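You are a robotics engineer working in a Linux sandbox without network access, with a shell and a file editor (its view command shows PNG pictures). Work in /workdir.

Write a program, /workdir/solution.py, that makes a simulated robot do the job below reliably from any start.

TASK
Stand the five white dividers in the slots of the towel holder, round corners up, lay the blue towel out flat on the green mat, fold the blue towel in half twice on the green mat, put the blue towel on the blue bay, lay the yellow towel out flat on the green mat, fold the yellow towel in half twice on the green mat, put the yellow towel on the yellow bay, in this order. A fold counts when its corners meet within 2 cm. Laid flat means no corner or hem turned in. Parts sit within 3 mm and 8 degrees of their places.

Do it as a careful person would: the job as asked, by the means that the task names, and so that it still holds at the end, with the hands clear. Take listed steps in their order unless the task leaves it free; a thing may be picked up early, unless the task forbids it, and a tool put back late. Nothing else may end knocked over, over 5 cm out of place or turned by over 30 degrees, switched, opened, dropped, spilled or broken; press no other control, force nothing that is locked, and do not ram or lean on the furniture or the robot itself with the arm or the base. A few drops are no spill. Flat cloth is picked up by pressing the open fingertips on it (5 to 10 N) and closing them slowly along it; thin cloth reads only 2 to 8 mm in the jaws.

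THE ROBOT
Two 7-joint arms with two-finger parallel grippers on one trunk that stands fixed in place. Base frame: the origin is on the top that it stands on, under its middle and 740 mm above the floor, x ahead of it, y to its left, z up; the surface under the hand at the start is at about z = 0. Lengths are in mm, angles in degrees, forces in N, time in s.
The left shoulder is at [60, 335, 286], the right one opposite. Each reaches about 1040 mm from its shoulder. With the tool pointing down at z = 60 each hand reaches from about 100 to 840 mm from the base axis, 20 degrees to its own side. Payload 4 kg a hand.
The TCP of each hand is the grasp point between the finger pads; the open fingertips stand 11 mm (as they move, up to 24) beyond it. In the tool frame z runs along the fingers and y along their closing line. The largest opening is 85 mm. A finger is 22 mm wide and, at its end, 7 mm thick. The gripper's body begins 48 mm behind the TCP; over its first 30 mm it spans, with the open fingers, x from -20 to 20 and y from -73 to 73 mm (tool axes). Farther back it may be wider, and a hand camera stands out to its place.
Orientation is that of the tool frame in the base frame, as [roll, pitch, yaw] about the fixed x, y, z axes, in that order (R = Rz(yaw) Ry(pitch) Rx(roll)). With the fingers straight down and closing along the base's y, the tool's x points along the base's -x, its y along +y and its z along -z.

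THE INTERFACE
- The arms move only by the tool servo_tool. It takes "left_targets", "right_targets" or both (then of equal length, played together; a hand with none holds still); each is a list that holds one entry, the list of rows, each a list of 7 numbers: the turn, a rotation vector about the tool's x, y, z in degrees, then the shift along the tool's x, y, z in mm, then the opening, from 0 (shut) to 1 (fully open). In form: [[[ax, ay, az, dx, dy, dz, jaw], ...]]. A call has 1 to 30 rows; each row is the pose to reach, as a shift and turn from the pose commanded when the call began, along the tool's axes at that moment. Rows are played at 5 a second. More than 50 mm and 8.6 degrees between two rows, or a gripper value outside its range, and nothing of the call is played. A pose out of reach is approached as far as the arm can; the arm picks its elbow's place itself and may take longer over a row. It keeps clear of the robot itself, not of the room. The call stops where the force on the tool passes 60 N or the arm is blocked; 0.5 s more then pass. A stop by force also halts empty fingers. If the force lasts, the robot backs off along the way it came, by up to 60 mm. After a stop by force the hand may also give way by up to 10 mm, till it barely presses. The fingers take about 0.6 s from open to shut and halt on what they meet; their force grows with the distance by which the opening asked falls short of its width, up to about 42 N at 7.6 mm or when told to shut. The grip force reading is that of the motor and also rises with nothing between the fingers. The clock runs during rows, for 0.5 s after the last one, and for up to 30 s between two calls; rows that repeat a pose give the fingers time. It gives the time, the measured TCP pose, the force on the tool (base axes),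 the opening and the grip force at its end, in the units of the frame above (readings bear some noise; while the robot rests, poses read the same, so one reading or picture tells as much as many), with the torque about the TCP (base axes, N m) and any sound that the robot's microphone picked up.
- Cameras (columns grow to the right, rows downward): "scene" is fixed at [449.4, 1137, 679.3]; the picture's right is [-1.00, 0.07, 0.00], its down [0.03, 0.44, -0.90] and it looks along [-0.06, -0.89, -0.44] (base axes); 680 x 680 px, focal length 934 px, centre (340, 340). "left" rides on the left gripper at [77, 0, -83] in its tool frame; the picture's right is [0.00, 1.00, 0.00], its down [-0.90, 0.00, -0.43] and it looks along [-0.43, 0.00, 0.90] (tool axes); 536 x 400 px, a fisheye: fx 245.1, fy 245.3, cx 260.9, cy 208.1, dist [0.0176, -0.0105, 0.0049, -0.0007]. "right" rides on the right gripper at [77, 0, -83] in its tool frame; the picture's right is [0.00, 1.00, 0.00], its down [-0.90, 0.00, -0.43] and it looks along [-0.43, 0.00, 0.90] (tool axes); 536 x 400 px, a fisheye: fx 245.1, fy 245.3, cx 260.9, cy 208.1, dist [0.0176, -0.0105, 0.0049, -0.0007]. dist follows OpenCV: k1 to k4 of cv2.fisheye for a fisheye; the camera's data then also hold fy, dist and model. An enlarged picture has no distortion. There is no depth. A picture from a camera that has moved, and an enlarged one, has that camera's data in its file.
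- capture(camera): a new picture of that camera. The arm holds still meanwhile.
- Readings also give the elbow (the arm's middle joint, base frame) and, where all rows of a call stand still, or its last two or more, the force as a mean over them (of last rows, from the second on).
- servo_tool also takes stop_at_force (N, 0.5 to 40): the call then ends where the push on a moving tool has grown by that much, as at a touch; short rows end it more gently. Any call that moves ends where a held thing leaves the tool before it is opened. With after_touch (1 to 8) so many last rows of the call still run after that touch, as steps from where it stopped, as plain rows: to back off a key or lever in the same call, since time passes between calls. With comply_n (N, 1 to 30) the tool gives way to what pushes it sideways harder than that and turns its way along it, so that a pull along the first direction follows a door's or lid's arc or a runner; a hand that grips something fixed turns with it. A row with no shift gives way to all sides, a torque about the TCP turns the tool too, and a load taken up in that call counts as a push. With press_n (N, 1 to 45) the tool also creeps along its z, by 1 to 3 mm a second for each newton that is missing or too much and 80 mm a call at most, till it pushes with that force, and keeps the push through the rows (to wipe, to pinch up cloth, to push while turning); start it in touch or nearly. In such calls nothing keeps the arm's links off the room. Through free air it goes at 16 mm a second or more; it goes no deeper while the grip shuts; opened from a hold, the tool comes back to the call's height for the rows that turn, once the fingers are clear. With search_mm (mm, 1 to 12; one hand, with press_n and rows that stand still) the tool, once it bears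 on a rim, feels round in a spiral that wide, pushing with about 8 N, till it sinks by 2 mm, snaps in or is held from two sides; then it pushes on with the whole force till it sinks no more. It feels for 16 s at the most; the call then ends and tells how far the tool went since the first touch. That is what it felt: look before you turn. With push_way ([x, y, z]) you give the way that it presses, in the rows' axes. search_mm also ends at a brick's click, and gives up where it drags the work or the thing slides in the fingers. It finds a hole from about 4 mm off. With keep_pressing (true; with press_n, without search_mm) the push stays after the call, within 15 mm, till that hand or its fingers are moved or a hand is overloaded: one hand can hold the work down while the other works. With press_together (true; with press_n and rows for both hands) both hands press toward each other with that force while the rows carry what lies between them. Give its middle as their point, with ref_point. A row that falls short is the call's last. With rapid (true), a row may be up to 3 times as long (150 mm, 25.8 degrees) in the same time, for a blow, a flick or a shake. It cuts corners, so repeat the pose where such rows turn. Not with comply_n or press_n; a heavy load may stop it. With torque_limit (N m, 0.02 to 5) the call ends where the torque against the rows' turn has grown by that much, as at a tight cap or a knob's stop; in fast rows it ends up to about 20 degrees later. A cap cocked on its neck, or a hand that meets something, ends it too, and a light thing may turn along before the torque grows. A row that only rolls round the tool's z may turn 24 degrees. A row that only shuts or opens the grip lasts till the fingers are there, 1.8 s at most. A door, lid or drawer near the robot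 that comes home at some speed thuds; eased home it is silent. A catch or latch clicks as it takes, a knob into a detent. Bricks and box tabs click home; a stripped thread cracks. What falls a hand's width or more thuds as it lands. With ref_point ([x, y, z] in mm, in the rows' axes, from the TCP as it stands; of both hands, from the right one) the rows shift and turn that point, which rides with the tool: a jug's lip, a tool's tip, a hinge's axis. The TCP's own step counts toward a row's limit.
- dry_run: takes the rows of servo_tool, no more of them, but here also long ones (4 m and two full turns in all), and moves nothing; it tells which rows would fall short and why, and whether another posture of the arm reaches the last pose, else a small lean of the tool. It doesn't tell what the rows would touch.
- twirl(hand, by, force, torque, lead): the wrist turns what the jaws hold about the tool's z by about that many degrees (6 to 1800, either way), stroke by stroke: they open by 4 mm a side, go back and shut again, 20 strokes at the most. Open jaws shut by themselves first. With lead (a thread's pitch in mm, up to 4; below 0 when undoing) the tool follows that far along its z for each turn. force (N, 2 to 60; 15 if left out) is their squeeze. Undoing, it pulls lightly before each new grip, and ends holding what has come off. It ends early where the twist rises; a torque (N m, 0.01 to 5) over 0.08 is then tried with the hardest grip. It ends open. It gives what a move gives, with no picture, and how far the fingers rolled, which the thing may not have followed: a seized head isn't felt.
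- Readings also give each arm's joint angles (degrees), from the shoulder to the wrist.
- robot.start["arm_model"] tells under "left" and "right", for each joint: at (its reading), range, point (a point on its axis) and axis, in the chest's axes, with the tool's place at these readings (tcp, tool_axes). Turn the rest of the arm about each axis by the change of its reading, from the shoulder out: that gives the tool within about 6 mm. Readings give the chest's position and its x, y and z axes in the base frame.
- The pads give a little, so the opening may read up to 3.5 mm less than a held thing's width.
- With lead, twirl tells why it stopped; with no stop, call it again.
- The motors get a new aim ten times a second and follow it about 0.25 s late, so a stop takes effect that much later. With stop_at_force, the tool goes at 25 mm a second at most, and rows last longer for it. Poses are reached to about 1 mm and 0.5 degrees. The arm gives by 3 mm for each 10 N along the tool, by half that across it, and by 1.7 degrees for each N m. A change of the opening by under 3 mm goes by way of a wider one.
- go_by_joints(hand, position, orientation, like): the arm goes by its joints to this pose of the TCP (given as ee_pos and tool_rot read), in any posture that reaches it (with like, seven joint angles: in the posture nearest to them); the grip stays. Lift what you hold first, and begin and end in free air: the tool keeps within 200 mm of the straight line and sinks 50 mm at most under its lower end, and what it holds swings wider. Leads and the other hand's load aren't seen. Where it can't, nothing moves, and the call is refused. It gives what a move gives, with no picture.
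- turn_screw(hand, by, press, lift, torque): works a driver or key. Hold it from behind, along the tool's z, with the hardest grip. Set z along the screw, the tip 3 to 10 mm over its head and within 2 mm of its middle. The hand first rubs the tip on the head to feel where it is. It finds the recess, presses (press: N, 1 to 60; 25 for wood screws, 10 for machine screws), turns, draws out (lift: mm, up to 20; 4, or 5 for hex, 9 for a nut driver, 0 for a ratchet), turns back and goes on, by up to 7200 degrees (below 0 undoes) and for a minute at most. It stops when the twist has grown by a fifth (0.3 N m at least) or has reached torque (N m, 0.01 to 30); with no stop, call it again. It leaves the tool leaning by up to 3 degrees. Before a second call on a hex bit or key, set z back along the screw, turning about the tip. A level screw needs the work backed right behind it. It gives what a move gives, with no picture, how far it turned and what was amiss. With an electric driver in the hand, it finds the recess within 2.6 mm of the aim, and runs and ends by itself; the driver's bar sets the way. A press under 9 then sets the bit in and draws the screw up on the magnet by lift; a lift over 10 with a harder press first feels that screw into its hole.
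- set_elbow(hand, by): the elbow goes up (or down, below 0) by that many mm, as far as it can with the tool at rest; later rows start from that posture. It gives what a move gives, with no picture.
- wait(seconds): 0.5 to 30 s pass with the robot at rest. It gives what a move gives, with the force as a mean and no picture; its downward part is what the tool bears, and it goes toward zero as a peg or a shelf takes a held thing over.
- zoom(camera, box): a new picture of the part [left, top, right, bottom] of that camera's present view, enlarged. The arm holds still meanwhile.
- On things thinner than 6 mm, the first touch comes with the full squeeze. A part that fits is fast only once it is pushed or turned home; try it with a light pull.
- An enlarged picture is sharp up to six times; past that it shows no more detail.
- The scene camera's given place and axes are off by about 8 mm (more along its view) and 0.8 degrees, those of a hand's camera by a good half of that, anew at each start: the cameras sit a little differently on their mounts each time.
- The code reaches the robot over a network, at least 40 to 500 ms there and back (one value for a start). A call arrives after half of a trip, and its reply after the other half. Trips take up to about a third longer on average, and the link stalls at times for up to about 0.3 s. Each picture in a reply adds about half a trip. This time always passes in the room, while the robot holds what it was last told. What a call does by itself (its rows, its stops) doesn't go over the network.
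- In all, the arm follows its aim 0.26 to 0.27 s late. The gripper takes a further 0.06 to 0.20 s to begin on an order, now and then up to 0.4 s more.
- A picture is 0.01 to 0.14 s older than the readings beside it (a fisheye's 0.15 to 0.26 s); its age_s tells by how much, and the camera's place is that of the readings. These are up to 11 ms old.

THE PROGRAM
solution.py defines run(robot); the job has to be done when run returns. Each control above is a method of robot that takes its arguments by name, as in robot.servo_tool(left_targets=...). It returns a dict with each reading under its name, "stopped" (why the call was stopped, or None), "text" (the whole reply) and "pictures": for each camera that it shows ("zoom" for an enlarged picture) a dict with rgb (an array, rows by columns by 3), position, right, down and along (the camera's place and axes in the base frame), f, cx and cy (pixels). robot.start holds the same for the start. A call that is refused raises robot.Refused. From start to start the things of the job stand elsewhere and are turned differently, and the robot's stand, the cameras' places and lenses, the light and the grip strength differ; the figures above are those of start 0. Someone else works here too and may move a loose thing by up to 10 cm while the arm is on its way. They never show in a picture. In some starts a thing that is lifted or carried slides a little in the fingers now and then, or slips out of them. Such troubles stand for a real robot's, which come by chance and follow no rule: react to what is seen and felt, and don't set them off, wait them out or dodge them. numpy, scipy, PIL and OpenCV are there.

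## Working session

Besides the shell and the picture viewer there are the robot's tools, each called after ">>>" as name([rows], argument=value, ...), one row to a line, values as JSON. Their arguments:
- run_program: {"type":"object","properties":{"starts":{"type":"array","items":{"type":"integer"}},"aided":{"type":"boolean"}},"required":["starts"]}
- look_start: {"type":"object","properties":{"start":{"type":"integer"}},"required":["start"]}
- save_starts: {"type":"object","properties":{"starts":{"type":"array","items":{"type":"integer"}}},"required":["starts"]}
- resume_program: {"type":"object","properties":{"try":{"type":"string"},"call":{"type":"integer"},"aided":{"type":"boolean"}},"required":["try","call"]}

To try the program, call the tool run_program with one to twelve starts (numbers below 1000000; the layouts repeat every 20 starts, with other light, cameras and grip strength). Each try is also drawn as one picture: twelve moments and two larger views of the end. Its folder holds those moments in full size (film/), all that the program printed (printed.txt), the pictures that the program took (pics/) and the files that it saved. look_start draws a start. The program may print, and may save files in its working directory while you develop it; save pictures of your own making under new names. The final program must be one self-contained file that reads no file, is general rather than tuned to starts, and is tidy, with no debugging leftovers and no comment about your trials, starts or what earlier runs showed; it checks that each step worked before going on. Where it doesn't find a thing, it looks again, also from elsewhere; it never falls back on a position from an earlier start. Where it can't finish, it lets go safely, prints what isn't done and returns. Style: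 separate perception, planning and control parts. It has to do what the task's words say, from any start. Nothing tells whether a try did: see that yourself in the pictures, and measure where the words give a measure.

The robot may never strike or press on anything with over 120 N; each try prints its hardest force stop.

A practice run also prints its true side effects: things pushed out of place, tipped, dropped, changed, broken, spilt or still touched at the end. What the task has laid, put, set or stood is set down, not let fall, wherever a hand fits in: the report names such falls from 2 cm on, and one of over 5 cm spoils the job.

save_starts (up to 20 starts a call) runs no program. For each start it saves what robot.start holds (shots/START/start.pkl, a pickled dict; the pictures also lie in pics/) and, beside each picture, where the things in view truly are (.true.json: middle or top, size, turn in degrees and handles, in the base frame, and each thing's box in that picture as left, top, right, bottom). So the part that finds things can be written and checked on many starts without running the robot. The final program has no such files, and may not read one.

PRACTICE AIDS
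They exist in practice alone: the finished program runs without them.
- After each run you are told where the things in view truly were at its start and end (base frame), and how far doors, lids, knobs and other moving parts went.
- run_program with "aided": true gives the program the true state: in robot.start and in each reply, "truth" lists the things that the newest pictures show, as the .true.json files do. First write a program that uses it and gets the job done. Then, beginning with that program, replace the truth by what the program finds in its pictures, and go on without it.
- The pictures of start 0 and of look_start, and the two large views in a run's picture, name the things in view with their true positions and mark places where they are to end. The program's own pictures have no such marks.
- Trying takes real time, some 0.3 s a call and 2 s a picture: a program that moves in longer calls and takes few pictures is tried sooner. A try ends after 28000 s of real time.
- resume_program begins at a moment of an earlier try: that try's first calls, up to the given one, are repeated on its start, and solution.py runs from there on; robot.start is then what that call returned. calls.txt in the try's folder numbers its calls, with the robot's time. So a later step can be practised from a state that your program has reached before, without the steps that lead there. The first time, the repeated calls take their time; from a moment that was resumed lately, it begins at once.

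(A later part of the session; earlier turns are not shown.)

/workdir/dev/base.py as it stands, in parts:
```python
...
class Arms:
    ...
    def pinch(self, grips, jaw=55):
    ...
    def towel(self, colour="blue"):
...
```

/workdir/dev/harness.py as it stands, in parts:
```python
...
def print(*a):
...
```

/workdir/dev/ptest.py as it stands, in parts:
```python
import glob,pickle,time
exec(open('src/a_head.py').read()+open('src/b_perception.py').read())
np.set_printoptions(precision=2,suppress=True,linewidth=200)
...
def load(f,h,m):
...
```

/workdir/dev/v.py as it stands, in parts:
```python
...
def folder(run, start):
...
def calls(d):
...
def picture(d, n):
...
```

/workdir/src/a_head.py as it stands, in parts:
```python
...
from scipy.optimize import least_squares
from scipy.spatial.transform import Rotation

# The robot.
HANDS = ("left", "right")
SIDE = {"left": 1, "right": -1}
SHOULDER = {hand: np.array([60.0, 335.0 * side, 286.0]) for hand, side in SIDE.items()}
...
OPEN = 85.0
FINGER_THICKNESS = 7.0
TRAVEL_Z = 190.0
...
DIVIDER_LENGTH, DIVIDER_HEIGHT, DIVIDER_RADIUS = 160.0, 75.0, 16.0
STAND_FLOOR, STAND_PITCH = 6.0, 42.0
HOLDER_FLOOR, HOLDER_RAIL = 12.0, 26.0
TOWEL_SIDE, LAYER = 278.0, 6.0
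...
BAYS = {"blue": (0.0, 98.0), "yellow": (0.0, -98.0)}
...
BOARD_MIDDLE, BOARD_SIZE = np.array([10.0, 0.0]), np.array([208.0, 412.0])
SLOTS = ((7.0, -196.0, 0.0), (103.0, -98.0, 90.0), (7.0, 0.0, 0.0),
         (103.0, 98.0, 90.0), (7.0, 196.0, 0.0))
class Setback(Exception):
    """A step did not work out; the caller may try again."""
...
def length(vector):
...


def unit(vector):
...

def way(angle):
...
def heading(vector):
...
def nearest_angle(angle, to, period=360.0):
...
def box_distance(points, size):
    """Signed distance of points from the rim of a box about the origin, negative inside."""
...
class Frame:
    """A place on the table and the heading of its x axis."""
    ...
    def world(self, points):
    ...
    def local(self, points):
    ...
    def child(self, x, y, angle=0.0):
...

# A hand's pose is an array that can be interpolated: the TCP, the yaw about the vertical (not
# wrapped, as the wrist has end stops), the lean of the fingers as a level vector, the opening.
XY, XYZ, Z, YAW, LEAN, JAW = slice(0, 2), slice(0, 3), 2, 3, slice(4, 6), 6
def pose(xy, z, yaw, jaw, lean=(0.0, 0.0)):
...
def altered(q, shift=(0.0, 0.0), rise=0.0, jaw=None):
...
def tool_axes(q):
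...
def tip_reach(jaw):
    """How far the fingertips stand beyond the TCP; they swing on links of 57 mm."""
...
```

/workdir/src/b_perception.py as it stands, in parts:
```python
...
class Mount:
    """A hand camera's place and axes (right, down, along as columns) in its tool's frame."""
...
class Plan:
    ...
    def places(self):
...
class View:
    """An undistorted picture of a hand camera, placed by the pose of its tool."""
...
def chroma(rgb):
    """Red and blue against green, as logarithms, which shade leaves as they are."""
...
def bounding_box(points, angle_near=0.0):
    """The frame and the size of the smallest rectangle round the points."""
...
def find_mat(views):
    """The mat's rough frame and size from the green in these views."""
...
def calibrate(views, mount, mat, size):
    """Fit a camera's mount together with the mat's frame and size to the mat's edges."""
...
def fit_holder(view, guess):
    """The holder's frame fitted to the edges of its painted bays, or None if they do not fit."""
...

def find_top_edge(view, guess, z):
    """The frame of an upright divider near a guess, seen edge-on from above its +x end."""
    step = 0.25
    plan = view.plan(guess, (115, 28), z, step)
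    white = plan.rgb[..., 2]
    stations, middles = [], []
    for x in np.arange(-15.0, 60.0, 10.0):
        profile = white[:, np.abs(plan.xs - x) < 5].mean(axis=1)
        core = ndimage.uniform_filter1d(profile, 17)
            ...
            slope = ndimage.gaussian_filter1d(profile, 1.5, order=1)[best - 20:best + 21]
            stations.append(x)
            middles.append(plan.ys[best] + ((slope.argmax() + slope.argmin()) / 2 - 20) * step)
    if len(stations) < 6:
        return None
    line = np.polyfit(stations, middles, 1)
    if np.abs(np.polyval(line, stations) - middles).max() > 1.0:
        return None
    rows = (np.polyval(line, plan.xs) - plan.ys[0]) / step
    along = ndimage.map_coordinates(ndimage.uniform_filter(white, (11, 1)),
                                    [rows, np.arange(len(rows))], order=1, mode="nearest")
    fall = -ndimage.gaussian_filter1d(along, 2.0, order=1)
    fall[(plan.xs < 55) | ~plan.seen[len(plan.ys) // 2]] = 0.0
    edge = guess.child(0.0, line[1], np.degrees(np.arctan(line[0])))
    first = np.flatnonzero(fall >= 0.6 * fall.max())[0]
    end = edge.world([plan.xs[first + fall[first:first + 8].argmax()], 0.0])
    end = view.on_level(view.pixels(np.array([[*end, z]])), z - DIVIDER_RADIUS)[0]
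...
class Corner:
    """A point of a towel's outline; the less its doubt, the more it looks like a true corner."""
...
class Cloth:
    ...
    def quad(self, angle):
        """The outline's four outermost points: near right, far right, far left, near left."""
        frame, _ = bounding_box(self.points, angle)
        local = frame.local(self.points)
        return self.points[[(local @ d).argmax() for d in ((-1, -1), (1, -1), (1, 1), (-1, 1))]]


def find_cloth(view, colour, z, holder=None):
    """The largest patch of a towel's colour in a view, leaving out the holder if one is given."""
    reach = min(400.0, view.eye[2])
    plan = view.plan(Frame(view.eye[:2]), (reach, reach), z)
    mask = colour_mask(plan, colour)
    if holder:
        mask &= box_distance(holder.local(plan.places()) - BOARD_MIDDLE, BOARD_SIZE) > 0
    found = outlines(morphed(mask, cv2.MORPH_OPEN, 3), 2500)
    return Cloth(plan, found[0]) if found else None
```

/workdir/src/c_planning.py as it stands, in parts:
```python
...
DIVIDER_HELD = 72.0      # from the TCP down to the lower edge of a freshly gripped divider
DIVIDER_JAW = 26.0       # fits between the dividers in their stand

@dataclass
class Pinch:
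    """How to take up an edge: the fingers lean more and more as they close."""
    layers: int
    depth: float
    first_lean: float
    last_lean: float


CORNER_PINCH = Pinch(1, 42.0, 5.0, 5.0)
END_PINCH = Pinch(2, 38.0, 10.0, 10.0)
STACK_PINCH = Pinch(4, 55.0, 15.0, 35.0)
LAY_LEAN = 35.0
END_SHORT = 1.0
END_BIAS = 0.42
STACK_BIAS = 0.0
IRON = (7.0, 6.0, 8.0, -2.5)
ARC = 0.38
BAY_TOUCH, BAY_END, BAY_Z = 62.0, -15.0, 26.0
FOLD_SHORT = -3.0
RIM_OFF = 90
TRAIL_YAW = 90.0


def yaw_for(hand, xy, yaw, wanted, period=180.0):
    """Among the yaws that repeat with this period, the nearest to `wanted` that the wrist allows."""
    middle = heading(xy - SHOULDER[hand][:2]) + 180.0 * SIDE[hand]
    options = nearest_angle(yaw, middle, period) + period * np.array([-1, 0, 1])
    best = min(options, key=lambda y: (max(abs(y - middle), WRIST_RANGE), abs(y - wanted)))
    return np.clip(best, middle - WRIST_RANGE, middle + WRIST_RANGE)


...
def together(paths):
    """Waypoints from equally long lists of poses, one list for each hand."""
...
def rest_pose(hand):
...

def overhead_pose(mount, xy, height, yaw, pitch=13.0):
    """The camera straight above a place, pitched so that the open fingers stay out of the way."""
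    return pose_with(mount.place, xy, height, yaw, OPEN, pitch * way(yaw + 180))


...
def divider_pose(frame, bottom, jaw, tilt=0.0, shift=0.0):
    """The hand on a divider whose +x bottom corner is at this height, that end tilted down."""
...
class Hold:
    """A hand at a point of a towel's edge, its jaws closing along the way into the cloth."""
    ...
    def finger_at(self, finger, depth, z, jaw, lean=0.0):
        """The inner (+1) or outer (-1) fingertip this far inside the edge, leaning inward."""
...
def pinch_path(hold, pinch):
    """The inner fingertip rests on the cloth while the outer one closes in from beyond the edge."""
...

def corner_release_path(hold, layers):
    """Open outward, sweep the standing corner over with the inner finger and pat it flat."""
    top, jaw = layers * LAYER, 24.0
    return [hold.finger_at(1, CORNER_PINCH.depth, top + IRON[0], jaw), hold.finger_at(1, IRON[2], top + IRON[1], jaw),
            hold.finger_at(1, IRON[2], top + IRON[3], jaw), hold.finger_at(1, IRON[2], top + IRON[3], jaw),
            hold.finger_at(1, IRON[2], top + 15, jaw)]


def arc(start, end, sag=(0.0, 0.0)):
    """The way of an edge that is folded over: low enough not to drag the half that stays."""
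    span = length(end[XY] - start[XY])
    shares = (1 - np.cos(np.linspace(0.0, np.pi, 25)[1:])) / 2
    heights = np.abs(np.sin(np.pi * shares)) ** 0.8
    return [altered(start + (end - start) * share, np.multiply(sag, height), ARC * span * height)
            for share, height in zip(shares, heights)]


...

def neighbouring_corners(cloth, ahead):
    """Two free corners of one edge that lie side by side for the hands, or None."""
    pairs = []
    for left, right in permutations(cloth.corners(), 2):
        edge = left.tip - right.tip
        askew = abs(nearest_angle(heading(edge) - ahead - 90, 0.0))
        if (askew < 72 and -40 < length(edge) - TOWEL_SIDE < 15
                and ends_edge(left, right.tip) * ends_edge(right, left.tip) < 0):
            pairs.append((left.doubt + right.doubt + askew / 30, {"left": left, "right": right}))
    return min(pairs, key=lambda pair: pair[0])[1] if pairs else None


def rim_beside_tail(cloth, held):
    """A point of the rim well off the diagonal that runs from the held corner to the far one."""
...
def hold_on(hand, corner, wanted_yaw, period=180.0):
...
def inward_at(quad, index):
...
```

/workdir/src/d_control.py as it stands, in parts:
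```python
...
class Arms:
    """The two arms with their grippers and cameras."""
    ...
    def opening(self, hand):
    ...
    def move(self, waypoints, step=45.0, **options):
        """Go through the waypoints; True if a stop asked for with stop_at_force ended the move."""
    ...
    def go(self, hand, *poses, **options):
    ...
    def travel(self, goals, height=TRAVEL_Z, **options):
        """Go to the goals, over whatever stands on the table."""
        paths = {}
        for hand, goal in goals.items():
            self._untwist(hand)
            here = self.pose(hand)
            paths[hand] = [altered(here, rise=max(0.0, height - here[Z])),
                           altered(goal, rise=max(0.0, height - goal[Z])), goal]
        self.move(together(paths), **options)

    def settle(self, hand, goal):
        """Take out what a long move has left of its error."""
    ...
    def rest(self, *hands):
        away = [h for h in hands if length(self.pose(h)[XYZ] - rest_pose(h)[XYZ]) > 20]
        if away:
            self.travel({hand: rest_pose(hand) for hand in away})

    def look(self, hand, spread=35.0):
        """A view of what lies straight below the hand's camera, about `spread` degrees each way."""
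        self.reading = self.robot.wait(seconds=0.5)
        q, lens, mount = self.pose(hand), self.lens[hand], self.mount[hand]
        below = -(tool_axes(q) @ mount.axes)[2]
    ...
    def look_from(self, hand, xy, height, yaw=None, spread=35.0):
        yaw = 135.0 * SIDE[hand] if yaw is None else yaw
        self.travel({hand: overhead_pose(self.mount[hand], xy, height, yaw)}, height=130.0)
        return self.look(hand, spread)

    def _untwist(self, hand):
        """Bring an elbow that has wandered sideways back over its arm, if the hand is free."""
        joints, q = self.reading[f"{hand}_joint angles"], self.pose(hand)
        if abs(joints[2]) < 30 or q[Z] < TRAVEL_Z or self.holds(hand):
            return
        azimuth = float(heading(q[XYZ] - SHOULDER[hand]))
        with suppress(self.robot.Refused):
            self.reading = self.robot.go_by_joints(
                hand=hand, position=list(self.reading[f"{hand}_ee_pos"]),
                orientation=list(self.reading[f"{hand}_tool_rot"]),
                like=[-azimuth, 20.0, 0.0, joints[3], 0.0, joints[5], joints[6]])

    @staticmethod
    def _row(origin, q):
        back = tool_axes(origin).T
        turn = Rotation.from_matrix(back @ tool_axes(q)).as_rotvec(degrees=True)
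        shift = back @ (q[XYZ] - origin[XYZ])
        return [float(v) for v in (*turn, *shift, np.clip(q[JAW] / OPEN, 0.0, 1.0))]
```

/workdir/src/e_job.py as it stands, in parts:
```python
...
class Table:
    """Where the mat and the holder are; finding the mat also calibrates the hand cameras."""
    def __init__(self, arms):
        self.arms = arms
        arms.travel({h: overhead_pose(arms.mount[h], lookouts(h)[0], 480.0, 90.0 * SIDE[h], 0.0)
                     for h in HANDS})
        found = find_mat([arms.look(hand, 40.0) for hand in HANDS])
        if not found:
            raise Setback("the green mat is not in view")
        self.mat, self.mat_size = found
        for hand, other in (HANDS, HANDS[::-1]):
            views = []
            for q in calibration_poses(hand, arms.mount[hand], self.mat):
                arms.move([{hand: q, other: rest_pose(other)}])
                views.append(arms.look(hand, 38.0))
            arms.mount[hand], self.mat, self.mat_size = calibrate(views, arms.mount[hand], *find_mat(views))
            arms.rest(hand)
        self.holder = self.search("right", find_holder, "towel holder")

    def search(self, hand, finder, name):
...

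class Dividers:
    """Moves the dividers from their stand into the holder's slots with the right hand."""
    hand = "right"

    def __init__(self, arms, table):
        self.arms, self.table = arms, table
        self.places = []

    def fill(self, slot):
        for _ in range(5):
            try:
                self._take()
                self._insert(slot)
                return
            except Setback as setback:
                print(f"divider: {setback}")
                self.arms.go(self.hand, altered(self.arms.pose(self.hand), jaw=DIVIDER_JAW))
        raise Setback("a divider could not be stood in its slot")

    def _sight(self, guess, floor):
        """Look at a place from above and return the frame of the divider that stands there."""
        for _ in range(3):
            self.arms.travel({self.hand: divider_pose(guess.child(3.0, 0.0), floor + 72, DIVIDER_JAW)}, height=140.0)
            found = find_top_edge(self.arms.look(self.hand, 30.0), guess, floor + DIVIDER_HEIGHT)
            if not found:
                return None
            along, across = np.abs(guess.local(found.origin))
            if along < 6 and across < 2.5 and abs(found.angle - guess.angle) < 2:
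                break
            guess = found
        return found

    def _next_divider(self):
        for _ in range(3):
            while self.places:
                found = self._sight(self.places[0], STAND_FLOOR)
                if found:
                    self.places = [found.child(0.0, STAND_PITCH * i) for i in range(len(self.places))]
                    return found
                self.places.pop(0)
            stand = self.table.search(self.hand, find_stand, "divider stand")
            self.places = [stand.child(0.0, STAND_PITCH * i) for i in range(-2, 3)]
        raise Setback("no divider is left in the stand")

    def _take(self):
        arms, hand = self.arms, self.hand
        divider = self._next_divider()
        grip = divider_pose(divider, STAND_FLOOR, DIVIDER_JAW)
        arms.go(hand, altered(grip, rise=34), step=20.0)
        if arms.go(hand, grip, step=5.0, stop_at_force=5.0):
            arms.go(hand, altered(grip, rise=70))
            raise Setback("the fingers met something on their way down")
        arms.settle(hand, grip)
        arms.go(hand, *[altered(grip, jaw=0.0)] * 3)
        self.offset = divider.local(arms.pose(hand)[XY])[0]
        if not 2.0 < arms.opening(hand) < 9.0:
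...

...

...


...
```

View /workdir/pics/sheet.jpg

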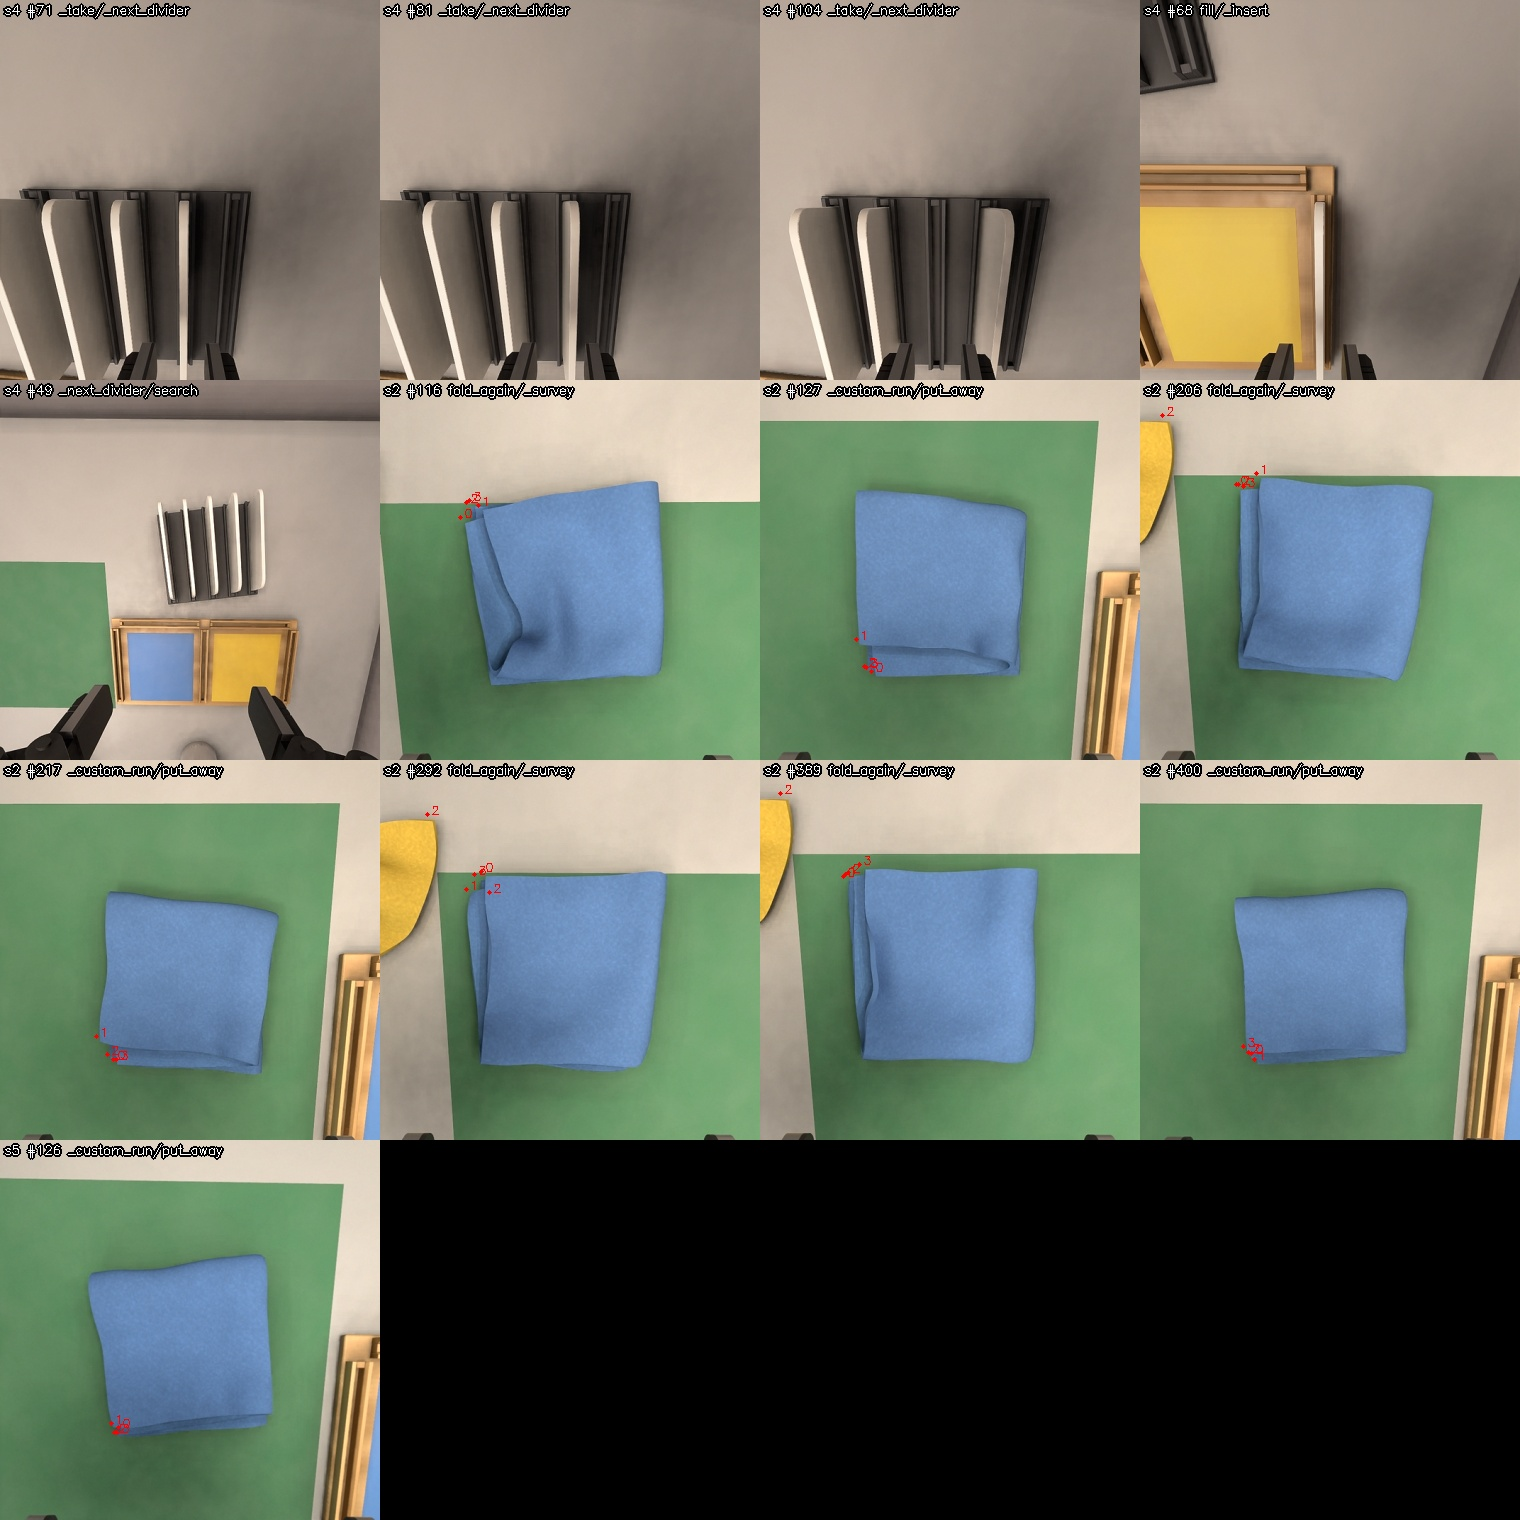

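```bash
cd /workdir && python3 - <<'EOF'
# ---------------- perception
p='src/b_perception.py'; s=open(p).read()
a=s.index("def find_top_edge"); b=s.index("    rows = (np.polyval(line, plan.xs)")
s=s[:a]+'''def white_band(profile, ys, table):
    """The two sides of the white band nearest the middle of a colour profile, or None."""
    white = ndimage.gaussian_filter1d(profile[:, 2], 1.0)
    slope = np.gradient(white)
    bands = []
    for rise in find_peaks(slope, 0.02 * table)[0]:
        for fall in find_peaks(-slope, 0.02 * table)[0]:
            if not 4.0 < ys[fall] - ys[rise] < 20.0 or rise < 8 or fall > len(ys) - 9:
                continue
            inside = white[rise + 4:fall - 3].min()
            contrast = inside - max(white[rise - 8:rise - 3].mean(), white[fall + 4:fall + 9].mean())
            tint = np.hypot(*chroma(profile[rise + 4:fall - 3].mean(axis=0)))
            if inside > 0.62 * table and contrast > 0.1 * table and tint < 0.2:
                bands.append((ys[rise], ys[fall]))
    return min(bands, key=lambda band: abs(sum(band)), default=None)


def find_top_edge(view, guess, z):
    """The frame of an upright divider near a guess, seen edge-on from above its +x end."""
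    step = 0.25
    plan = view.plan(guess, (115, 27), z, step)
    white, table = plan.rgb[..., 2], np.median(view.rgb[..., 1])
    bands = {x: white_band(plan.rgb[:, np.abs(plan.xs - x) < 5].mean(axis=1), plan.ys, table)
             for x in range(-15, 60, 10)}
    stations = [x for x, band in bands.items() if band]
    if len(stations) < 6:
        return None
    middles = [np.mean(bands[x]) for x in stations]
    line = siegelslopes(middles, stations)
    if np.median(np.abs(np.polyval(line, stations) - middles)) > 0.6:
        return None
'''+s[b:]
s=s.replace("line = siegelslopes(middles, stations)","line = tuple(siegelslopes(middles, stations))")
s=s.replace('''def find_cloth(''','''    def is_neat(self, folds, angle):
        """Whether this is the outline of the towel lying flat, or evenly folded so many times."""
        _, size = bounding_box(self.points, angle)
        quad = self.quad(angle)
        wanted = TOWEL_SIDE / np.array([(1, 1), (2, 1), (2, 2)][folds])
        diagonals = length(quad[:2] - quad[2:]) - length(wanted)
        excess, share = size - wanted, self.area / wanted.prod()
        print("neat", folds, excess, diagonals, share * 100)
        if folds:
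            return excess.min() > -10 and excess.max() < 15 and diagonals.min() > -25 and share > 0.88
        return np.abs(excess).max() < 14 and diagonals.min() > -19 and share > 0.955


def find_cloth(''').replace('''(1, 1), (-1, 1))]]


    def is_neat''','''(1, 1), (-1, 1))]]

    def is_neat''')
open(p,'w').write(s)
p='src/a_head.py'; s=open(p).read()
s=s.replace("from scipy.spatial.transform import Rotation\n","from scipy.signal import find_peaks\nfrom scipy.spatial.transform import Rotation\nfrom scipy.stats import siegelslopes\n")
open(p,'w').write(s)

# ---------------- planning
p='src/c_planning.py'; s=open(p).read()
a=s.index("@dataclass\nclass Pinch"); b=s.index("def yaw_for")
s=s[:a]+'''@dataclass
class Pinch:
    """How to take up an edge: how deep, and how the fingers lean as they begin and end closing."""
    layers: int
    depth: float
    first_lean: float
    last_lean: float


CORNER_PINCH = Pinch(1, 42.0, 5.0, 5.0)
END_PINCH = Pinch(2, 38.0, 10.0, 10.0)
STACK_PINCH = Pinch(4, 56.0, 15.0, 10.0)
LAY_LEAN = 32.0
CORNER_LAID, END_LAID = 38.0, 32.0
END_BIAS = 0.42
STACK_BIAS = 22.0
ARC = 0.38
BAY_TOUCH, BAY_END, BAY_Z = 62.0, -12.0, 26.0
FOLD_BEYOND = 5.0
RIM_OFF = 90


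'''+s[b:]
a=s.index("def corner_release_path"); b=s.index("def arc(")
s=s[:a]+'''def laying_path(hold, depth, layers_below):
    """Lay a held edge down leaning, open, and draw the lower finger out from under it."""
    z = layers_below * LAYER + FINGER_THICKNESS * np.sin(np.radians(LAY_LEAN)) + 4.0
    return [hold.finger_at(-1, inside, z + rise, jaw, LAY_LEAN) for inside, rise, jaw in
            ((depth, 3, 0.0), (depth - 3, 0, 30.0), (depth - 6, 0, 30.0), (-10, 3, 30.0))]


'''+s[b:]
s=s.replace('''def neighbouring_corners(cloth, ahead):
    """Two free corners of one edge that lie side by side for the hands, or None."""
    pairs = []
    for left, right in permutations(cloth.corners(), 2):''','''def free_corners(cloth, holder):
    """The corners that a hand can pinch without touching the holder or its dividers."""
    hand = np.array([(x, y) for x in (-55.0, 10.0, 80.0) for y in (-30.0, 30.0)])
    return [corner for corner in cloth.corners()
            if off_board(Frame(corner.tip, corner.inward).world(hand), holder).min() > 0]


def neighbouring_corners(corners, ahead):
    """Two corners of one edge that lie side by side for the hands, or None."""
    pairs = []
    for left, right in permutations(corners, 2):''')
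open(p,'w').write(s)
p='src/b_perception.py'; s=open(p).read()
s=s.replace("box_distance(holder.local(plan.places()) - BOARD_MIDDLE, BOARD_SIZE) > 0","off_board(plan.places(), holder) > 0")
open(p,'w').write(s)
p='src/a_head.py'; s=open(p).read()
s=s.replace('''# A hand's pose is''','''def off_board(places, holder):
    """How far places lie outside the holder's board."""
    return box_distance(holder.local(places) - BOARD_MIDDLE, BOARD_SIZE)


# A hand's pose is''')
open(p,'w').write(s)

# ---------------- control
p='src/d_control.py'; s=open(p).read()
a=s.index("    def _untwist"); b=s.index("    @staticmethod")
s=s[:a]+'''    def _untwist(self, hand, goal):
        """Go to a pose by the joints, ending with the elbow straight over the arm."""
        joints = self.reading[f"{hand}_joint angles"]
        azimuth = heading(goal[XYZ] - SHOULDER[hand])
        wrist = 180.0 - SIDE[hand] * (goal[YAW] - azimuth)
        like = [-SIDE[hand] * azimuth, 20.0, 0.0, np.clip(joints[3], 60.0, 120.0), 0.0, 70.0, wrist]
        orientation = Rotation.from_matrix(tool_axes(goal)).as_euler("xyz", degrees=True)
        with suppress(self.robot.Refused):
            self.reading = self.robot.go_by_joints(
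                hand=hand, position=goal[XYZ].tolist(), orientation=orientation.tolist(),
                like=[float(angle) for angle in like])

'''+s[b:]
s=s.replace('''            self._untwist(hand)
            here = self.pose(hand)
''','''            here = self.pose(hand)
            twisted = abs(self.reading[f"{hand}_joint angles"][2]) > 30
            if twisted and here[Z] > TRAVEL_Z and not self.holds(hand):
                self._untwist(hand, here)
''')
s=s.replace('''        if away:
            self.travel({hand: rest_pose(hand) for hand in away})
''','''        try:
            self.travel({hand: rest_pose(hand) for hand in away})
        except Setback:
            for hand in away:
                self._untwist(hand, rest_pose(hand))
''')
open(p,'w').write(s)

# ---------------- job
p='src/e_job.py'; s=open(p).read()
s=s[:s.index("class Dividers:")]+'''class Dividers:
    """Moves the dividers from their stand into the holder's slots with the right hand."""
    hand = "right"

    def __init__(self, arms, table):
        self.arms, self.table = arms, table
        self.places = []

    def fill(self, slot):
        """Stand a divider in a slot; one that has slipped may have landed there by itself."""
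        for _ in range(8):
            try:
                divider = self._in_slot(slot) if _ else None
                if divider and self._seated(divider, slot):
                    return
                offset = self._take(divider, HOLDER_FLOOR) if divider else self._take(self._next_in_stand(), STAND_FLOOR)
                self._insert(slot, offset)
            except Setback as setback:
                print(f"divider: {setback}")
                self.arms.go(self.hand, altered(self.arms.pose(self.hand), jaw=DIVIDER_JAW))
        raise Setback("a divider could not be stood in its slot")

    def _look_along(self, place, floor):
        self.arms.travel({self.hand: divider_pose(place.child(3.0, 0.0), floor + 72, DIVIDER_JAW)}, height=140.0)
        return self.arms.look(self.hand, 32.0)

    def _sight(self, guess, floor):
        """Look at a place from above and return the frame of the divider that stands there."""
        for _ in range(3):
            found = find_top_edge(self._look_along(guess, floor), guess, floor + DIVIDER_HEIGHT)
            if not found:
                return None
            along, across = np.abs(guess.local(found.origin))
            if along < 6 and across < 2.5 and abs(found.angle - guess.angle) < 2:
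                break
            guess = found
        return found

    def _next_in_stand(self):
        for _ in range(3):
            while self.places:
                found = self._sight(self.places[0], STAND_FLOOR)
                if found:
                    self.places = [found.child(0.0, STAND_PITCH * i) for i in range(len(self.places))]
                    return found
                self.places.pop(0)
            stand = self.table.search(self.hand, find_stand, "divider stand")
            self.places = [stand.child(0.0, STAND_PITCH * i) for i in range(-2, 3)]
        raise Setback("no divider is left in the stand")

    def _in_slot(self, slot):
        """The frame of the divider that stands in or on a slot, or None."""
        for _ in range(3):
            view = self._look_along(self.table.holder.child(*slot), HOLDER_FLOOR)
            if self.table.holder_stayed(view):
                return find_top_edge(view, self.table.holder.child(*slot), HOLDER_FLOOR + DIVIDER_HEIGHT)
            self.table.find_holder()
        raise Setback("the holder does not stay in its place")

    def _seated(self, divider, slot):
        """Whether a divider is in line with its slot and, by a light press on it, fully down."""
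        arms, place = self.arms, self.table.holder.child(*slot)
        top = pose(divider.origin, HOLDER_FLOOR + DIVIDER_HEIGHT + tip_reach(0.0), place.angle - 180, 0.0)
        arms.go(self.hand, altered(top, rise=18), step=15.0)
        touched = arms.go(self.hand, altered(top, rise=-5), step=3.0, stop_at_force=3.0)
        proud = arms.pose(self.hand)[Z] - top[Z]
        arms.go(self.hand, altered(top, rise=30))
        print("seated", place.local(divider.origin), divider.angle - place.angle, touched, proud)
        return touched and proud < 2.5 and np.abs(place.local(divider.origin)).max() < 3.5

    def _take(self, divider, floor):
        """Grip and lift a standing divider; returns how far off its middle it is held."""
        arms, hand = self.arms, self.hand
        grip = divider_pose(divider, floor, DIVIDER_JAW)
        arms.go(hand, altered(grip, rise=45), step=20.0)
        if arms.go(hand, grip, step=5.0, stop_at_force=5.0):
            raise Setback("the fingers met something on their way down")
        arms.settle(hand, grip)
        arms.go(hand, *[altered(grip, jaw=0.0)] * 3)
        if not 2.0 < arms.opening(hand) < 9.0:
            raise Setback("no divider between the fingers")
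        held = arms.pose(hand)
        arms.go(hand, altered(held, rise=TRAVEL_Z - held[Z]), step=20.0)
        return divider.local(held[XY])[0]

    def _insert(self, slot, offset):
        arms, hand, table = self.arms, self.hand, self.table
        for _ in range(4):
            arms.travel({hand: divider_pose(table.holder.child(*slot), TRAVEL_Z - DIVIDER_HELD, 0.0)}, step=35.0)
            if not table.holder_stayed(arms.look(hand, 36.0)):
                table.find_holder()
                continue
            aim = table.holder.child(*slot).child(offset, 0.0)
            above = divider_pose(aim, HOLDER_RAIL + 16, 0.0)
            arms.go(hand, above, step=20.0)
            arms.settle(hand, above)
            arms.go(hand, divider_pose(aim, HOLDER_FLOOR - 5, 0.0), step=3.0, stop_at_force=5.0)
            print("seat", arms.pose(hand)[Z] - DIVIDER_HELD - HOLDER_FLOOR)
            if arms.pose(hand)[Z] - DIVIDER_HELD < HOLDER_FLOOR + 4 or self._feel_in(aim):
                arms.go(hand, *[altered(arms.pose(hand), jaw=DIVIDER_JAW)] * 2)
                return
        raise Setback("the divider does not go into its slot")

    def _feel_in(self, aim):
        """Dip one corner into the slot, slide it to the slot's end, then lower the other corner."""
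        arms, hand, tilt = self.arms, self.hand, 6.0
        bottom = arms.pose(hand)[Z] - DIVIDER_HELD
        arms.go(hand, divider_pose(aim, bottom + 18, 0.0), divider_pose(aim, bottom + 18, 0.0, tilt, -5.0), step=8.0)
        arms.go(hand, divider_pose(aim, HOLDER_FLOOR - 8, 0.0, tilt, -5.0), step=3.0, stop_at_force=4.0)
        floor = arms.pose(hand)[Z] - divider_pose(aim, 0.0, 0.0, tilt)[Z]
        arms.go(hand, divider_pose(aim, floor + 2.5, 0.0, tilt, -5.0))
        touched = arms.go(hand, divider_pose(aim, floor + 2.5, 0.0, tilt, 7.0), step=0.6, stop_at_force=1.5)
        shift = (arms.pose(hand)[XY] - divider_pose(aim, 0.0, 0.0, tilt)[XY]) @ way(aim.angle) - 0.3
        print("feel", floor, touched, shift)
        if touched:
            arms.go(hand, divider_pose(aim, floor + 2.5, 0.0, tilt, shift), divider_pose(aim, floor + 2.5, 0.0, 0.0, shift),
                    divider_pose(aim, floor - 8, 0.0, 0.0, shift), step=2.0, stop_at_force=7.0)
            print("seat2", arms.pose(hand)[Z] - DIVIDER_HELD - floor)
        return touched


class Towel:
    """Spreads one towel on the mat, folds it twice and lays it in its bay."""

    def __init__(self, arms, table, colour):
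        self.arms, self.table, self.colour = arms, table, colour
        self.place = None
        self.folds = 0
        self.tugs = 0

    @property
    def work(self):
        return self.table.mat.child(10.0, 0.0)

    def finish(self):
        """Look, then take the step that the towel's state calls for, until it lies in its bay."""
        steps = (self._fold_once, self._fold_again, self._put_away)
        for _ in range(ROUNDS):
            try:
                cloth = self._survey()
                on_mat = box_distance(self.table.mat.local(cloth.points), self.table.mat_size).max() < 0
                if cloth.is_neat(self.folds, self.work.angle) and (on_mat or self.folds == 2):
                    steps[self.folds](cloth)
                    self.folds, self.tugs = self.folds + 1, 0
                    if self.folds == len(steps):
                        return
                else:
                    self._spread(cloth)
            except Setback as setback:
                print(f"{self.colour} towel: {setback}")
                self._let_go()
        raise Setback(f"the {self.colour} towel could not be finished")

    def _outline(self, view):
        return find_cloth(view, self.colour, (1 + self.folds) * LAYER, self.table.holder)

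    def _survey(self):
        """The towel's whole outline, seen from straight above."""
        arms, hand = self.arms, "left"
        height, spread = ((430.0, 30.0), (370.0, 28.0), (310.0, 25.0))[self.folds]
        arms.rest("right")
        cloth = None
        for yaw, extra in ((180.0, 0.0), (180.0, 50.0), (120.0, 100.0), (230.0, 100.0)):
            if self.place is None:
                self.place = self.table.search(hand, self._outline, f"{self.colour} towel").middle
            view = arms.look_from(hand, self.place, height + extra, self.work.angle + yaw, spread + extra / 12)
            cloth = self._outline(view)
            self.place = cloth.middle if cloth else None
            if cloth and not cloth.hidden.any() and length(cloth.middle - view.eye[:2]) < 80:
                break
        if not cloth:
            raise Setback(f"the {self.colour} towel is not in view")
        return cloth

    def _pinch(self, holds, pinch):
        paths = together({hand: pinch_path(hold, pinch) for hand, hold in holds.items()})
        self.arms.travel({hand: altered(q, rise=40) for hand, q in paths[0].items()}, height=130.0)
        self.arms.move(paths[:2], step=12.0)
        self.arms.move(paths, press_n=8.0)
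        print("pinch", [self.arms.opening(h) for h in holds])
        if not all(map(self.arms.holds, holds)):
            raise Setback("the pinch caught no cloth")

    def _let_go(self):
        """Open the hands, after trailing down on the mat whatever one of them holds aloft."""
        arms = self.arms
        with suppress(Setback):
            aloft = [h for h in HANDS if arms.holds(h) and arms.pose(h)[Z] > 70]
            if len(aloft) == 1:
                arms.rest(*(h for h in HANDS if h not in aloft))
            if aloft:
                now = {h: arms.pose(h) for h in aloft}
                shift = self.work.origin - np.mean([q[XY] for q in now.values()], axis=0)
                onward = shift + 110 * way(self.work.angle)
                arms.travel({h: altered(q, shift) for h, q in now.items()}, height=240.0, step=25.0)
                arms.move([{h: altered(q, onward, 50 - q[Z]) for h, q in now.items()}], step=20.0)
        with suppress(Setback):
            arms.move([{h: altered(arms.pose(h), rise=8, jaw=45.0) for h in HANDS if arms.jaw[h] < 20}] * 2)

    def _spread(self, cloth):
        """One step toward a flat towel."""
        doubled = self.folds and cloth.area < 0.65 * TOWEL_SIDE ** 2
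        self.folds, self.tugs = 0, self.tugs + 1
        corners = [] if doubled or self.tugs > 4 else free_corners(cloth, self.table.holder)
        pair = neighbouring_corners(corners, self.work.angle)
        if pair:
            self._lay_flat(pair)
        elif corners and corners[0].doubt < 2.7:
            self._free_an_edge(cloth, corners[0])
        else:
            self._shake_out(cloth)
            self.tugs = 0

    def _shake_out(self, cloth):
        """Lift the towel by a pleat of its top layer, so that folds drop out and corners trail."""
        arms = self.arms
        on_top = [pose(cloth.middle, 3 * LAYER + tip_reach(jaw), 110.0, jaw) for jaw in np.r_[np.full(4, 50.0), np.linspace(50.0, 0.0, 12), 0.0]]
        arms.travel({"left": altered(on_top[0], rise=55)}, height=130.0)
        arms.go("left", on_top[0], step=12.0)
        arms.go("left", *on_top, press_n=6.0)
        if not arms.holds("left"):
            raise Setback("the pinch caught no cloth")
        self._hang_and_trail(cloth)
        self._let_go()

    def _hang_and_trail(self, cloth):
        """Let the towel hang from the left hand, then trail it down on the mat as a kite."""
        arms, track = self.arms, self.work.child(0.0, -20.0, 22.0)
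        here, clear = arms.pose("left"), TOWEL_SIDE * np.sqrt(2) + 60
        yaw = track.angle + 90
        start = pose(track.world([-160, 0]), clear, yaw, 0.0)
        arms.go("left", altered(here, rise=40), pose((here[XY] + cloth.middle) / 2, 230.0, here[YAW], 0.0),
                pose((here[XY] + track.origin) / 2, clear + 10, here[YAW], 0.0), *[start] * 5, step=30.0)
        self.place = track.world([50, 0])
        arms.go("left", pose(track.world([-130, 0]), clear - 65, yaw, 0.0),
                pose(track.world([245, 0]), 35.0, yaw, 0.0), step=25.0)

    def _free_an_edge(self, cloth, corner):
        """Hung from a corner and a point beside the opposite one, the towel lets one edge trail."""
        arms = self.arms
        yaw = hold_on("left", corner, 90.0, 360.0).yaw
        close_up = self._outline(arms.look_from("left", corner.tip, 235.0, yaw))
        same = [c for c in (close_up.corners() if close_up else []) if length(c.tip - corner.tip) < 25]
        if not same:
            raise Setback("the corner is not where it was")
        self._pinch({"left": hold_on("left", same[0], yaw, 360.0)}, CORNER_PINCH)
        self._hang_and_trail(cloth)
        kite = self._outline(arms.look_from("right", self.work.world([-30, -70]), 320.0, self.work.angle - 160))
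        if not kite:
            raise Setback("the trailed towel is not in view")
        rim = rim_beside_tail(kite, arms.pose("left")[XY])
        self._pinch({"right": hold_on("right", rim, -180.0)}, CORNER_PINCH)
        track = self.work.child(17.0, 20.0, 28.0)
        yaws = self._yaws_across(track)
        width = self._hang_taut(track, yaws)
        arms.move([abreast(track, x, z, width, yaws) for x, z in (*TRAIL, (112, 34))], step=20.0)
        self.place = track.world([60, -30])
        self._let_go()

    def _yaws_across(self, track):
        """The hands' yaws once the line between them has been turned across a track."""
        left, right = map(self.arms.pose, HANDS)
        turn = nearest_angle(track.angle + 90 - heading(left - right), 0.0)
        return {"left": left[YAW] + turn, "right": right[YAW] + turn}

    def _hang_taut(self, track, yaws):
        """Lift what both hands hold and draw it taut; returns the distance between the hands."""
        arms = self.arms
        now = {h: arms.pose(h) for h in HANDS}
        edge = now["left"][XY] - now["right"][XY]
        lying = Frame(now["right"][XY] + edge / 2, heading(edge) - 90)
        slack = max(length(edge) - 20, 202.0)
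        arms.move([{h: altered(q, rise=25) for h, q in now.items()},
                   abreast(lying, 0, 200, slack, {h: q[YAW] for h, q in now.items()}),
                   *[abreast(track, -60, 340, slack, yaws)] * 3], step=25.0)
        arms.move([abreast(track, -60, 340, slack + 60, yaws)], step=2.0, stop_at_force=2.0)
        print("width", length(arms.pose("left")[XY] - arms.pose("right")[XY]))
        return length(arms.pose("left")[XY] - arms.pose("right")[XY]) - 3

    def _lay_flat(self, pair):
        """Take up one edge by its corners and trail the hanging towel down on the mat."""
        arms, work = self.arms, self.work
        ahead = heading(pair["left"].tip - pair["right"].tip) - 90
        self._pinch({h: hold_on(h, pair[h], ahead + 200 * SIDE[h]) for h in HANDS}, CORNER_PINCH)
        square = {h: nearest_angle(work.angle + 90, yaw, 180.0) for h, yaw in self._yaws_across(work).items()}
        yaws = {h: square[h] + 15 * SIDE[h] for h in HANDS}
        width = self._hang_taut(work, yaws)
        depth = (TOWEL_SIDE - width) / np.sqrt(2)
        ends = {h: laying_path(Hold(work.world(np.array([1, SIDE[h]]) * TOWEL_SIDE / 2), work.angle + 180 + 45 * SIDE[h], square[h] + 45 * SIDE[h]), depth, 0) for h in HANDS}
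        arms.move([abreast(work, x, z, width, yaws) for x, z in TRAIL], step=20.0)
        arms.move(together(ends), step=8.0)
        self.place = work.origin

    def _fold(self, holds, goals, pinch, laid):
        """Pinch edges, carry them over to their goals and lay them down."""
        arms = self.arms
        self._pinch(holds, pinch)
        ends = {h: laying_path(goal, laid, pinch.layers) for h, goal in goals.items()}
        arms.move(together({h: arc(arms.pose(h), end[0]) for h, end in ends.items()}))
        arms.move(together(ends), step=7.0)

    def _fold_once(self, cloth):
        """Both hands carry the near corners over to the far ones."""
        quad = cloth.quad(self.work.angle)
        holds, goals = {}, {}
        for hand, near, far in (("left", 3, 2), ("right", 0, 1)):
            holds[hand] = hold_on(hand, Corner(quad[near], inward_at(quad, near), 0.0), 45.0 * SIDE[hand])
            beyond = quad[far] + FOLD_BEYOND * unit(quad[far] - quad[near])
            goals[hand] = hold_on(hand, Corner(beyond, inward_at(quad, far), 0.0), holds[hand].yaw + 90 * SIDE[hand])
        self._fold(holds, goals, CORNER_PINCH, CORNER_LAID)
        self.place = (quad[1] + quad[2] + 2 * cloth.middle) / 4

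    def _fold_again(self, cloth):
        """The left hand carries the strip's left end over to its right end."""
        quad = cloth.quad(self.work.angle)
        start, end = (quad[far] + END_BIAS * TOWEL_SIDE / 2 * unit(quad[near] - quad[far]) for near, far in ((3, 2), (0, 1)))
        hold = hold_on("left", Corner(start, heading(end - start), 0.0), 180.0)
        self._fold({"left": hold}, {"left": Hold(end, hold.inward + 180, hold.yaw)}, END_PINCH, END_LAID)
        self.place = (quad[0] + quad[1] + 2 * cloth.middle) / 4

    def _put_away(self, cloth):
        """Carry the folded towel by all layers of its open edge and trail it into its bay."""
        arms, hand = self.arms, "right"
        arms.rest("left")
        box, size = bounding_box(cloth.points, self.work.angle)
        hold = hold_on(hand, Corner(box.world([STACK_BIAS, -size[1] / 2]), box.angle + 90, 0.0), -180.0)
        self._pinch({hand: hold}, STACK_PINCH)
        depth = STACK_PINCH.depth
        hang = size[1] - depth + 25
        arms.go(hand, hold.finger_at(1, depth + 10, 55, 0.0, STACK_PINCH.last_lean), hold.finger_at(1, hang, hang, 0.0),
                hold.finger_at(1, hang, hang + 105, 0.0), step=15.0)
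        bay = self.table.holder.child(*BAYS[self.colour])
        goal = Hold(bay.world([0.0, -STACK_BIAS]), bay.angle, hold.yaw + nearest_angle(bay.angle - hold.inward, 0.0))
        arms.go(hand, *[goal.finger_at(1, BAY_TOUCH, hang + 105, 0.0)] * 3, step=25.0)
        arms.go(hand, goal.finger_at(1, BAY_TOUCH, HOLDER_FLOOR + hang, 0.0), step=18.0)
        arms.go(hand, goal.finger_at(1, BAY_TOUCH, HOLDER_FLOOR + hang - 15, 0.0),
                goal.finger_at(1, BAY_TOUCH - 35, HOLDER_FLOOR + hang - 40, 0.0),
                goal.finger_at(1, BAY_END, HOLDER_FLOOR + BAY_Z, 0.0), step=9.0)
        arms.go(hand, *[goal.finger_at(1, BAY_END + 8, HOLDER_FLOOR + BAY_Z + 4, 60.0)] * 2,
                goal.finger_at(1, BAY_END - 20, HOLDER_FLOOR + BAY_Z + 14, 60.0), step=6.0)
        view = arms.look_from(hand, bay.origin, 330.0, bay.angle - 180, 24.0)


def run(robot):
    arms = Arms(robot)
    table = Table(arms)
    dividers = Dividers(arms, table)
    try:
        for slot in SLOTS:
            dividers.fill(slot)
    except Setback as e:
        print("GAVE UP", e)
    for colour in COLOURS:
        Towel(arms, table, colour).finish()
    arms.rest(*HANDS)
COLOURS = ("blue", "yellow")
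ROUNDS = 14
'''
s=s.replace('''        self.holder = self.search("right", find_holder, "towel holder")
''','''        self.find_holder()

    def find_holder(self):
        self.holder = self.search("right", find_holder, "towel holder")

    def holder_stayed(self, view):
        """Refresh the holder's place from a view; False if it is not about where it was."""
        before = self.holder
        self.holder = fit_holder(view, before) or before
        return self.holder is not before and length(self.holder.origin - before.origin) < 8
''')
open(p,'w').write(s)
p='src/c_planning.py'; s=open(p).read()
s=s.replace('''def arc(start, end, sag=(0.0, 0.0)):''','''def abreast(track, x, z, width, yaws):
    """Both hands, shut, side by side across a track."""
    return {hand: pose(track.world([x, SIDE[hand] * width / 2]), z, yaws[hand], 0.0) for hand in HANDS}


def arc(start, end):''').replace("np.multiply(sag, height), ARC * span * height","rise=ARC * span * height")
s=s.replace("RIM_OFF = 90\n","RIM_OFF = 90\nTRAIL = (*[(-180, 310)] * 5, (-120, 245), (78, 72))\n")
s=s.replace('''def overhead_pose(mount, xy, height, yaw, pitch=13.0):''','''def overhead_pose(mount, xy, height, yaw, pitch=13.0, jaw=OPEN):''').replace("height, yaw, OPEN, pitch * way","height, yaw, jaw, pitch * way")
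open(p,'w').write(s)
p='src/d_control.py'; s=open(p).read()
s=s.replace('''        self.travel({hand: overhead_pose(self.mount[hand], xy, height, yaw)}, height=130.0)''','''        jaw, clear = (0.0, TRAVEL_Z) if self.holds(hand) else (OPEN, 130.0)
        self.travel({hand: overhead_pose(self.mount[hand], xy, height, yaw, jaw=jaw)}, height=clear)''')
open(p,'w').write(s)
EOF
cat > dev/off.py <<'EOF'
"""offline helpers: rebuild Views of a run"""
import sys, glob, types, pickle, numpy as np, cv2
sys.path.insert(0,'/workdir/dev')
from v import folder, calls, picture, sheet
S = types.ModuleType('S'); sys.modules['S'] = S
exec("".join(open(f).read() for f in sorted(glob.glob('/workdir/src/[a-e]_*.py'))), S.__dict__)
class Run:
    def __init__(self, run, start, cal=True):
        self.d = folder(run, start); self.log, st = calls(self.d)
        self.arms = S.Arms(types.SimpleNamespace(start=st))
        f = self.d + '/mounts.pk'
        try: m = pickle.load(open(f, 'rb'))
        except FileNotFoundError:
            m = {}
            for h in S.HANDS:
                ns = [n for n in self.shots(r'^__init__/look$|alibrat') if self.log[n-1][2]['camera'] == h][-6:]
                vs = [self.view(n) for n in ns]
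                mt = S.calibrate(vs, self.arms.mount[h], *S.find_mat(vs))[0]; m[h] = (mt.place, mt.axes)
            pickle.dump(m, open(f, 'wb'))
        self.arms.mount = {h: S.Mount(*v) for h, v in m.items()}
    def shots(self, pat):
        import re
        return [i+1 for i, c in enumerate(self.log) if c[0] == 'zoom' and re.search(pat, c[1])]
    def truth(self, n, name): return [t for t in self.log[n-1][3].get('truth') or [] if name in t['name']]
    def view(self, n):
        name, where, kw, r = self.log[n-1]; h = kw['camera']
        self.arms.reading = self.log[n-2][3]; self.arms.jaw[h] = min(85, self.arms.opening(h))
        p = dict(r['pictures']['zoom']); p['rgb'] = cv2.imread(picture(self.d, n))[:, :, ::-1]
        return S.View(p, self.arms.pose(h), self.arms.mount[h])
EOF
python3 - <<'EOF'
import sys; sys.path.insert(0,'/workdir/dev')
from off import *
r=Run(12,4)
for n in r.shots('_sight'):
    v=r.view(n); g=S.Frame(v.pose[:2],v.pose[3]+180).child(-3,0)
    f=S.find_top_edge(v,g,v.pose[2]-69)
    t=min(r.truth(n,'white'),key=lambda t:np.linalg.norm(t['centre'][:2]-g.origin))
    print(n, f and (f.origin.round(1),round(f.angle,1)), t['centre'],t['yaw'],t['tilt'])
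EOF
```

```text
52 (array([ 558.3, -425. ]), 6.9) [559.0, -425.0, 44.0] 7.0 0
68 (array([ 311., -531.]), -0.0) [311.0, -530.0, 50.0] 0.0 0
71 (array([ 553.3, -383.6]), 6.8) [554.0, -383.0, 44.0] 7.0 0
81 (array([ 554.3, -387.7]), 6.8) [555.0, -387.0, 44.0] 7.0 5
84 (array([ 548.2, -342. ]), 6.9) [548.0, -342.0, 44.0] 7.0 0
101 None [543.0, -300.0, 44.0] 7.0 0
104 None [555.0, -387.0, 44.0] 7.0 6
113 None [555.0, -387.0, 44.0] 7.0 6
122 None [555.0, -387.0, 44.0] 7.0 6
```

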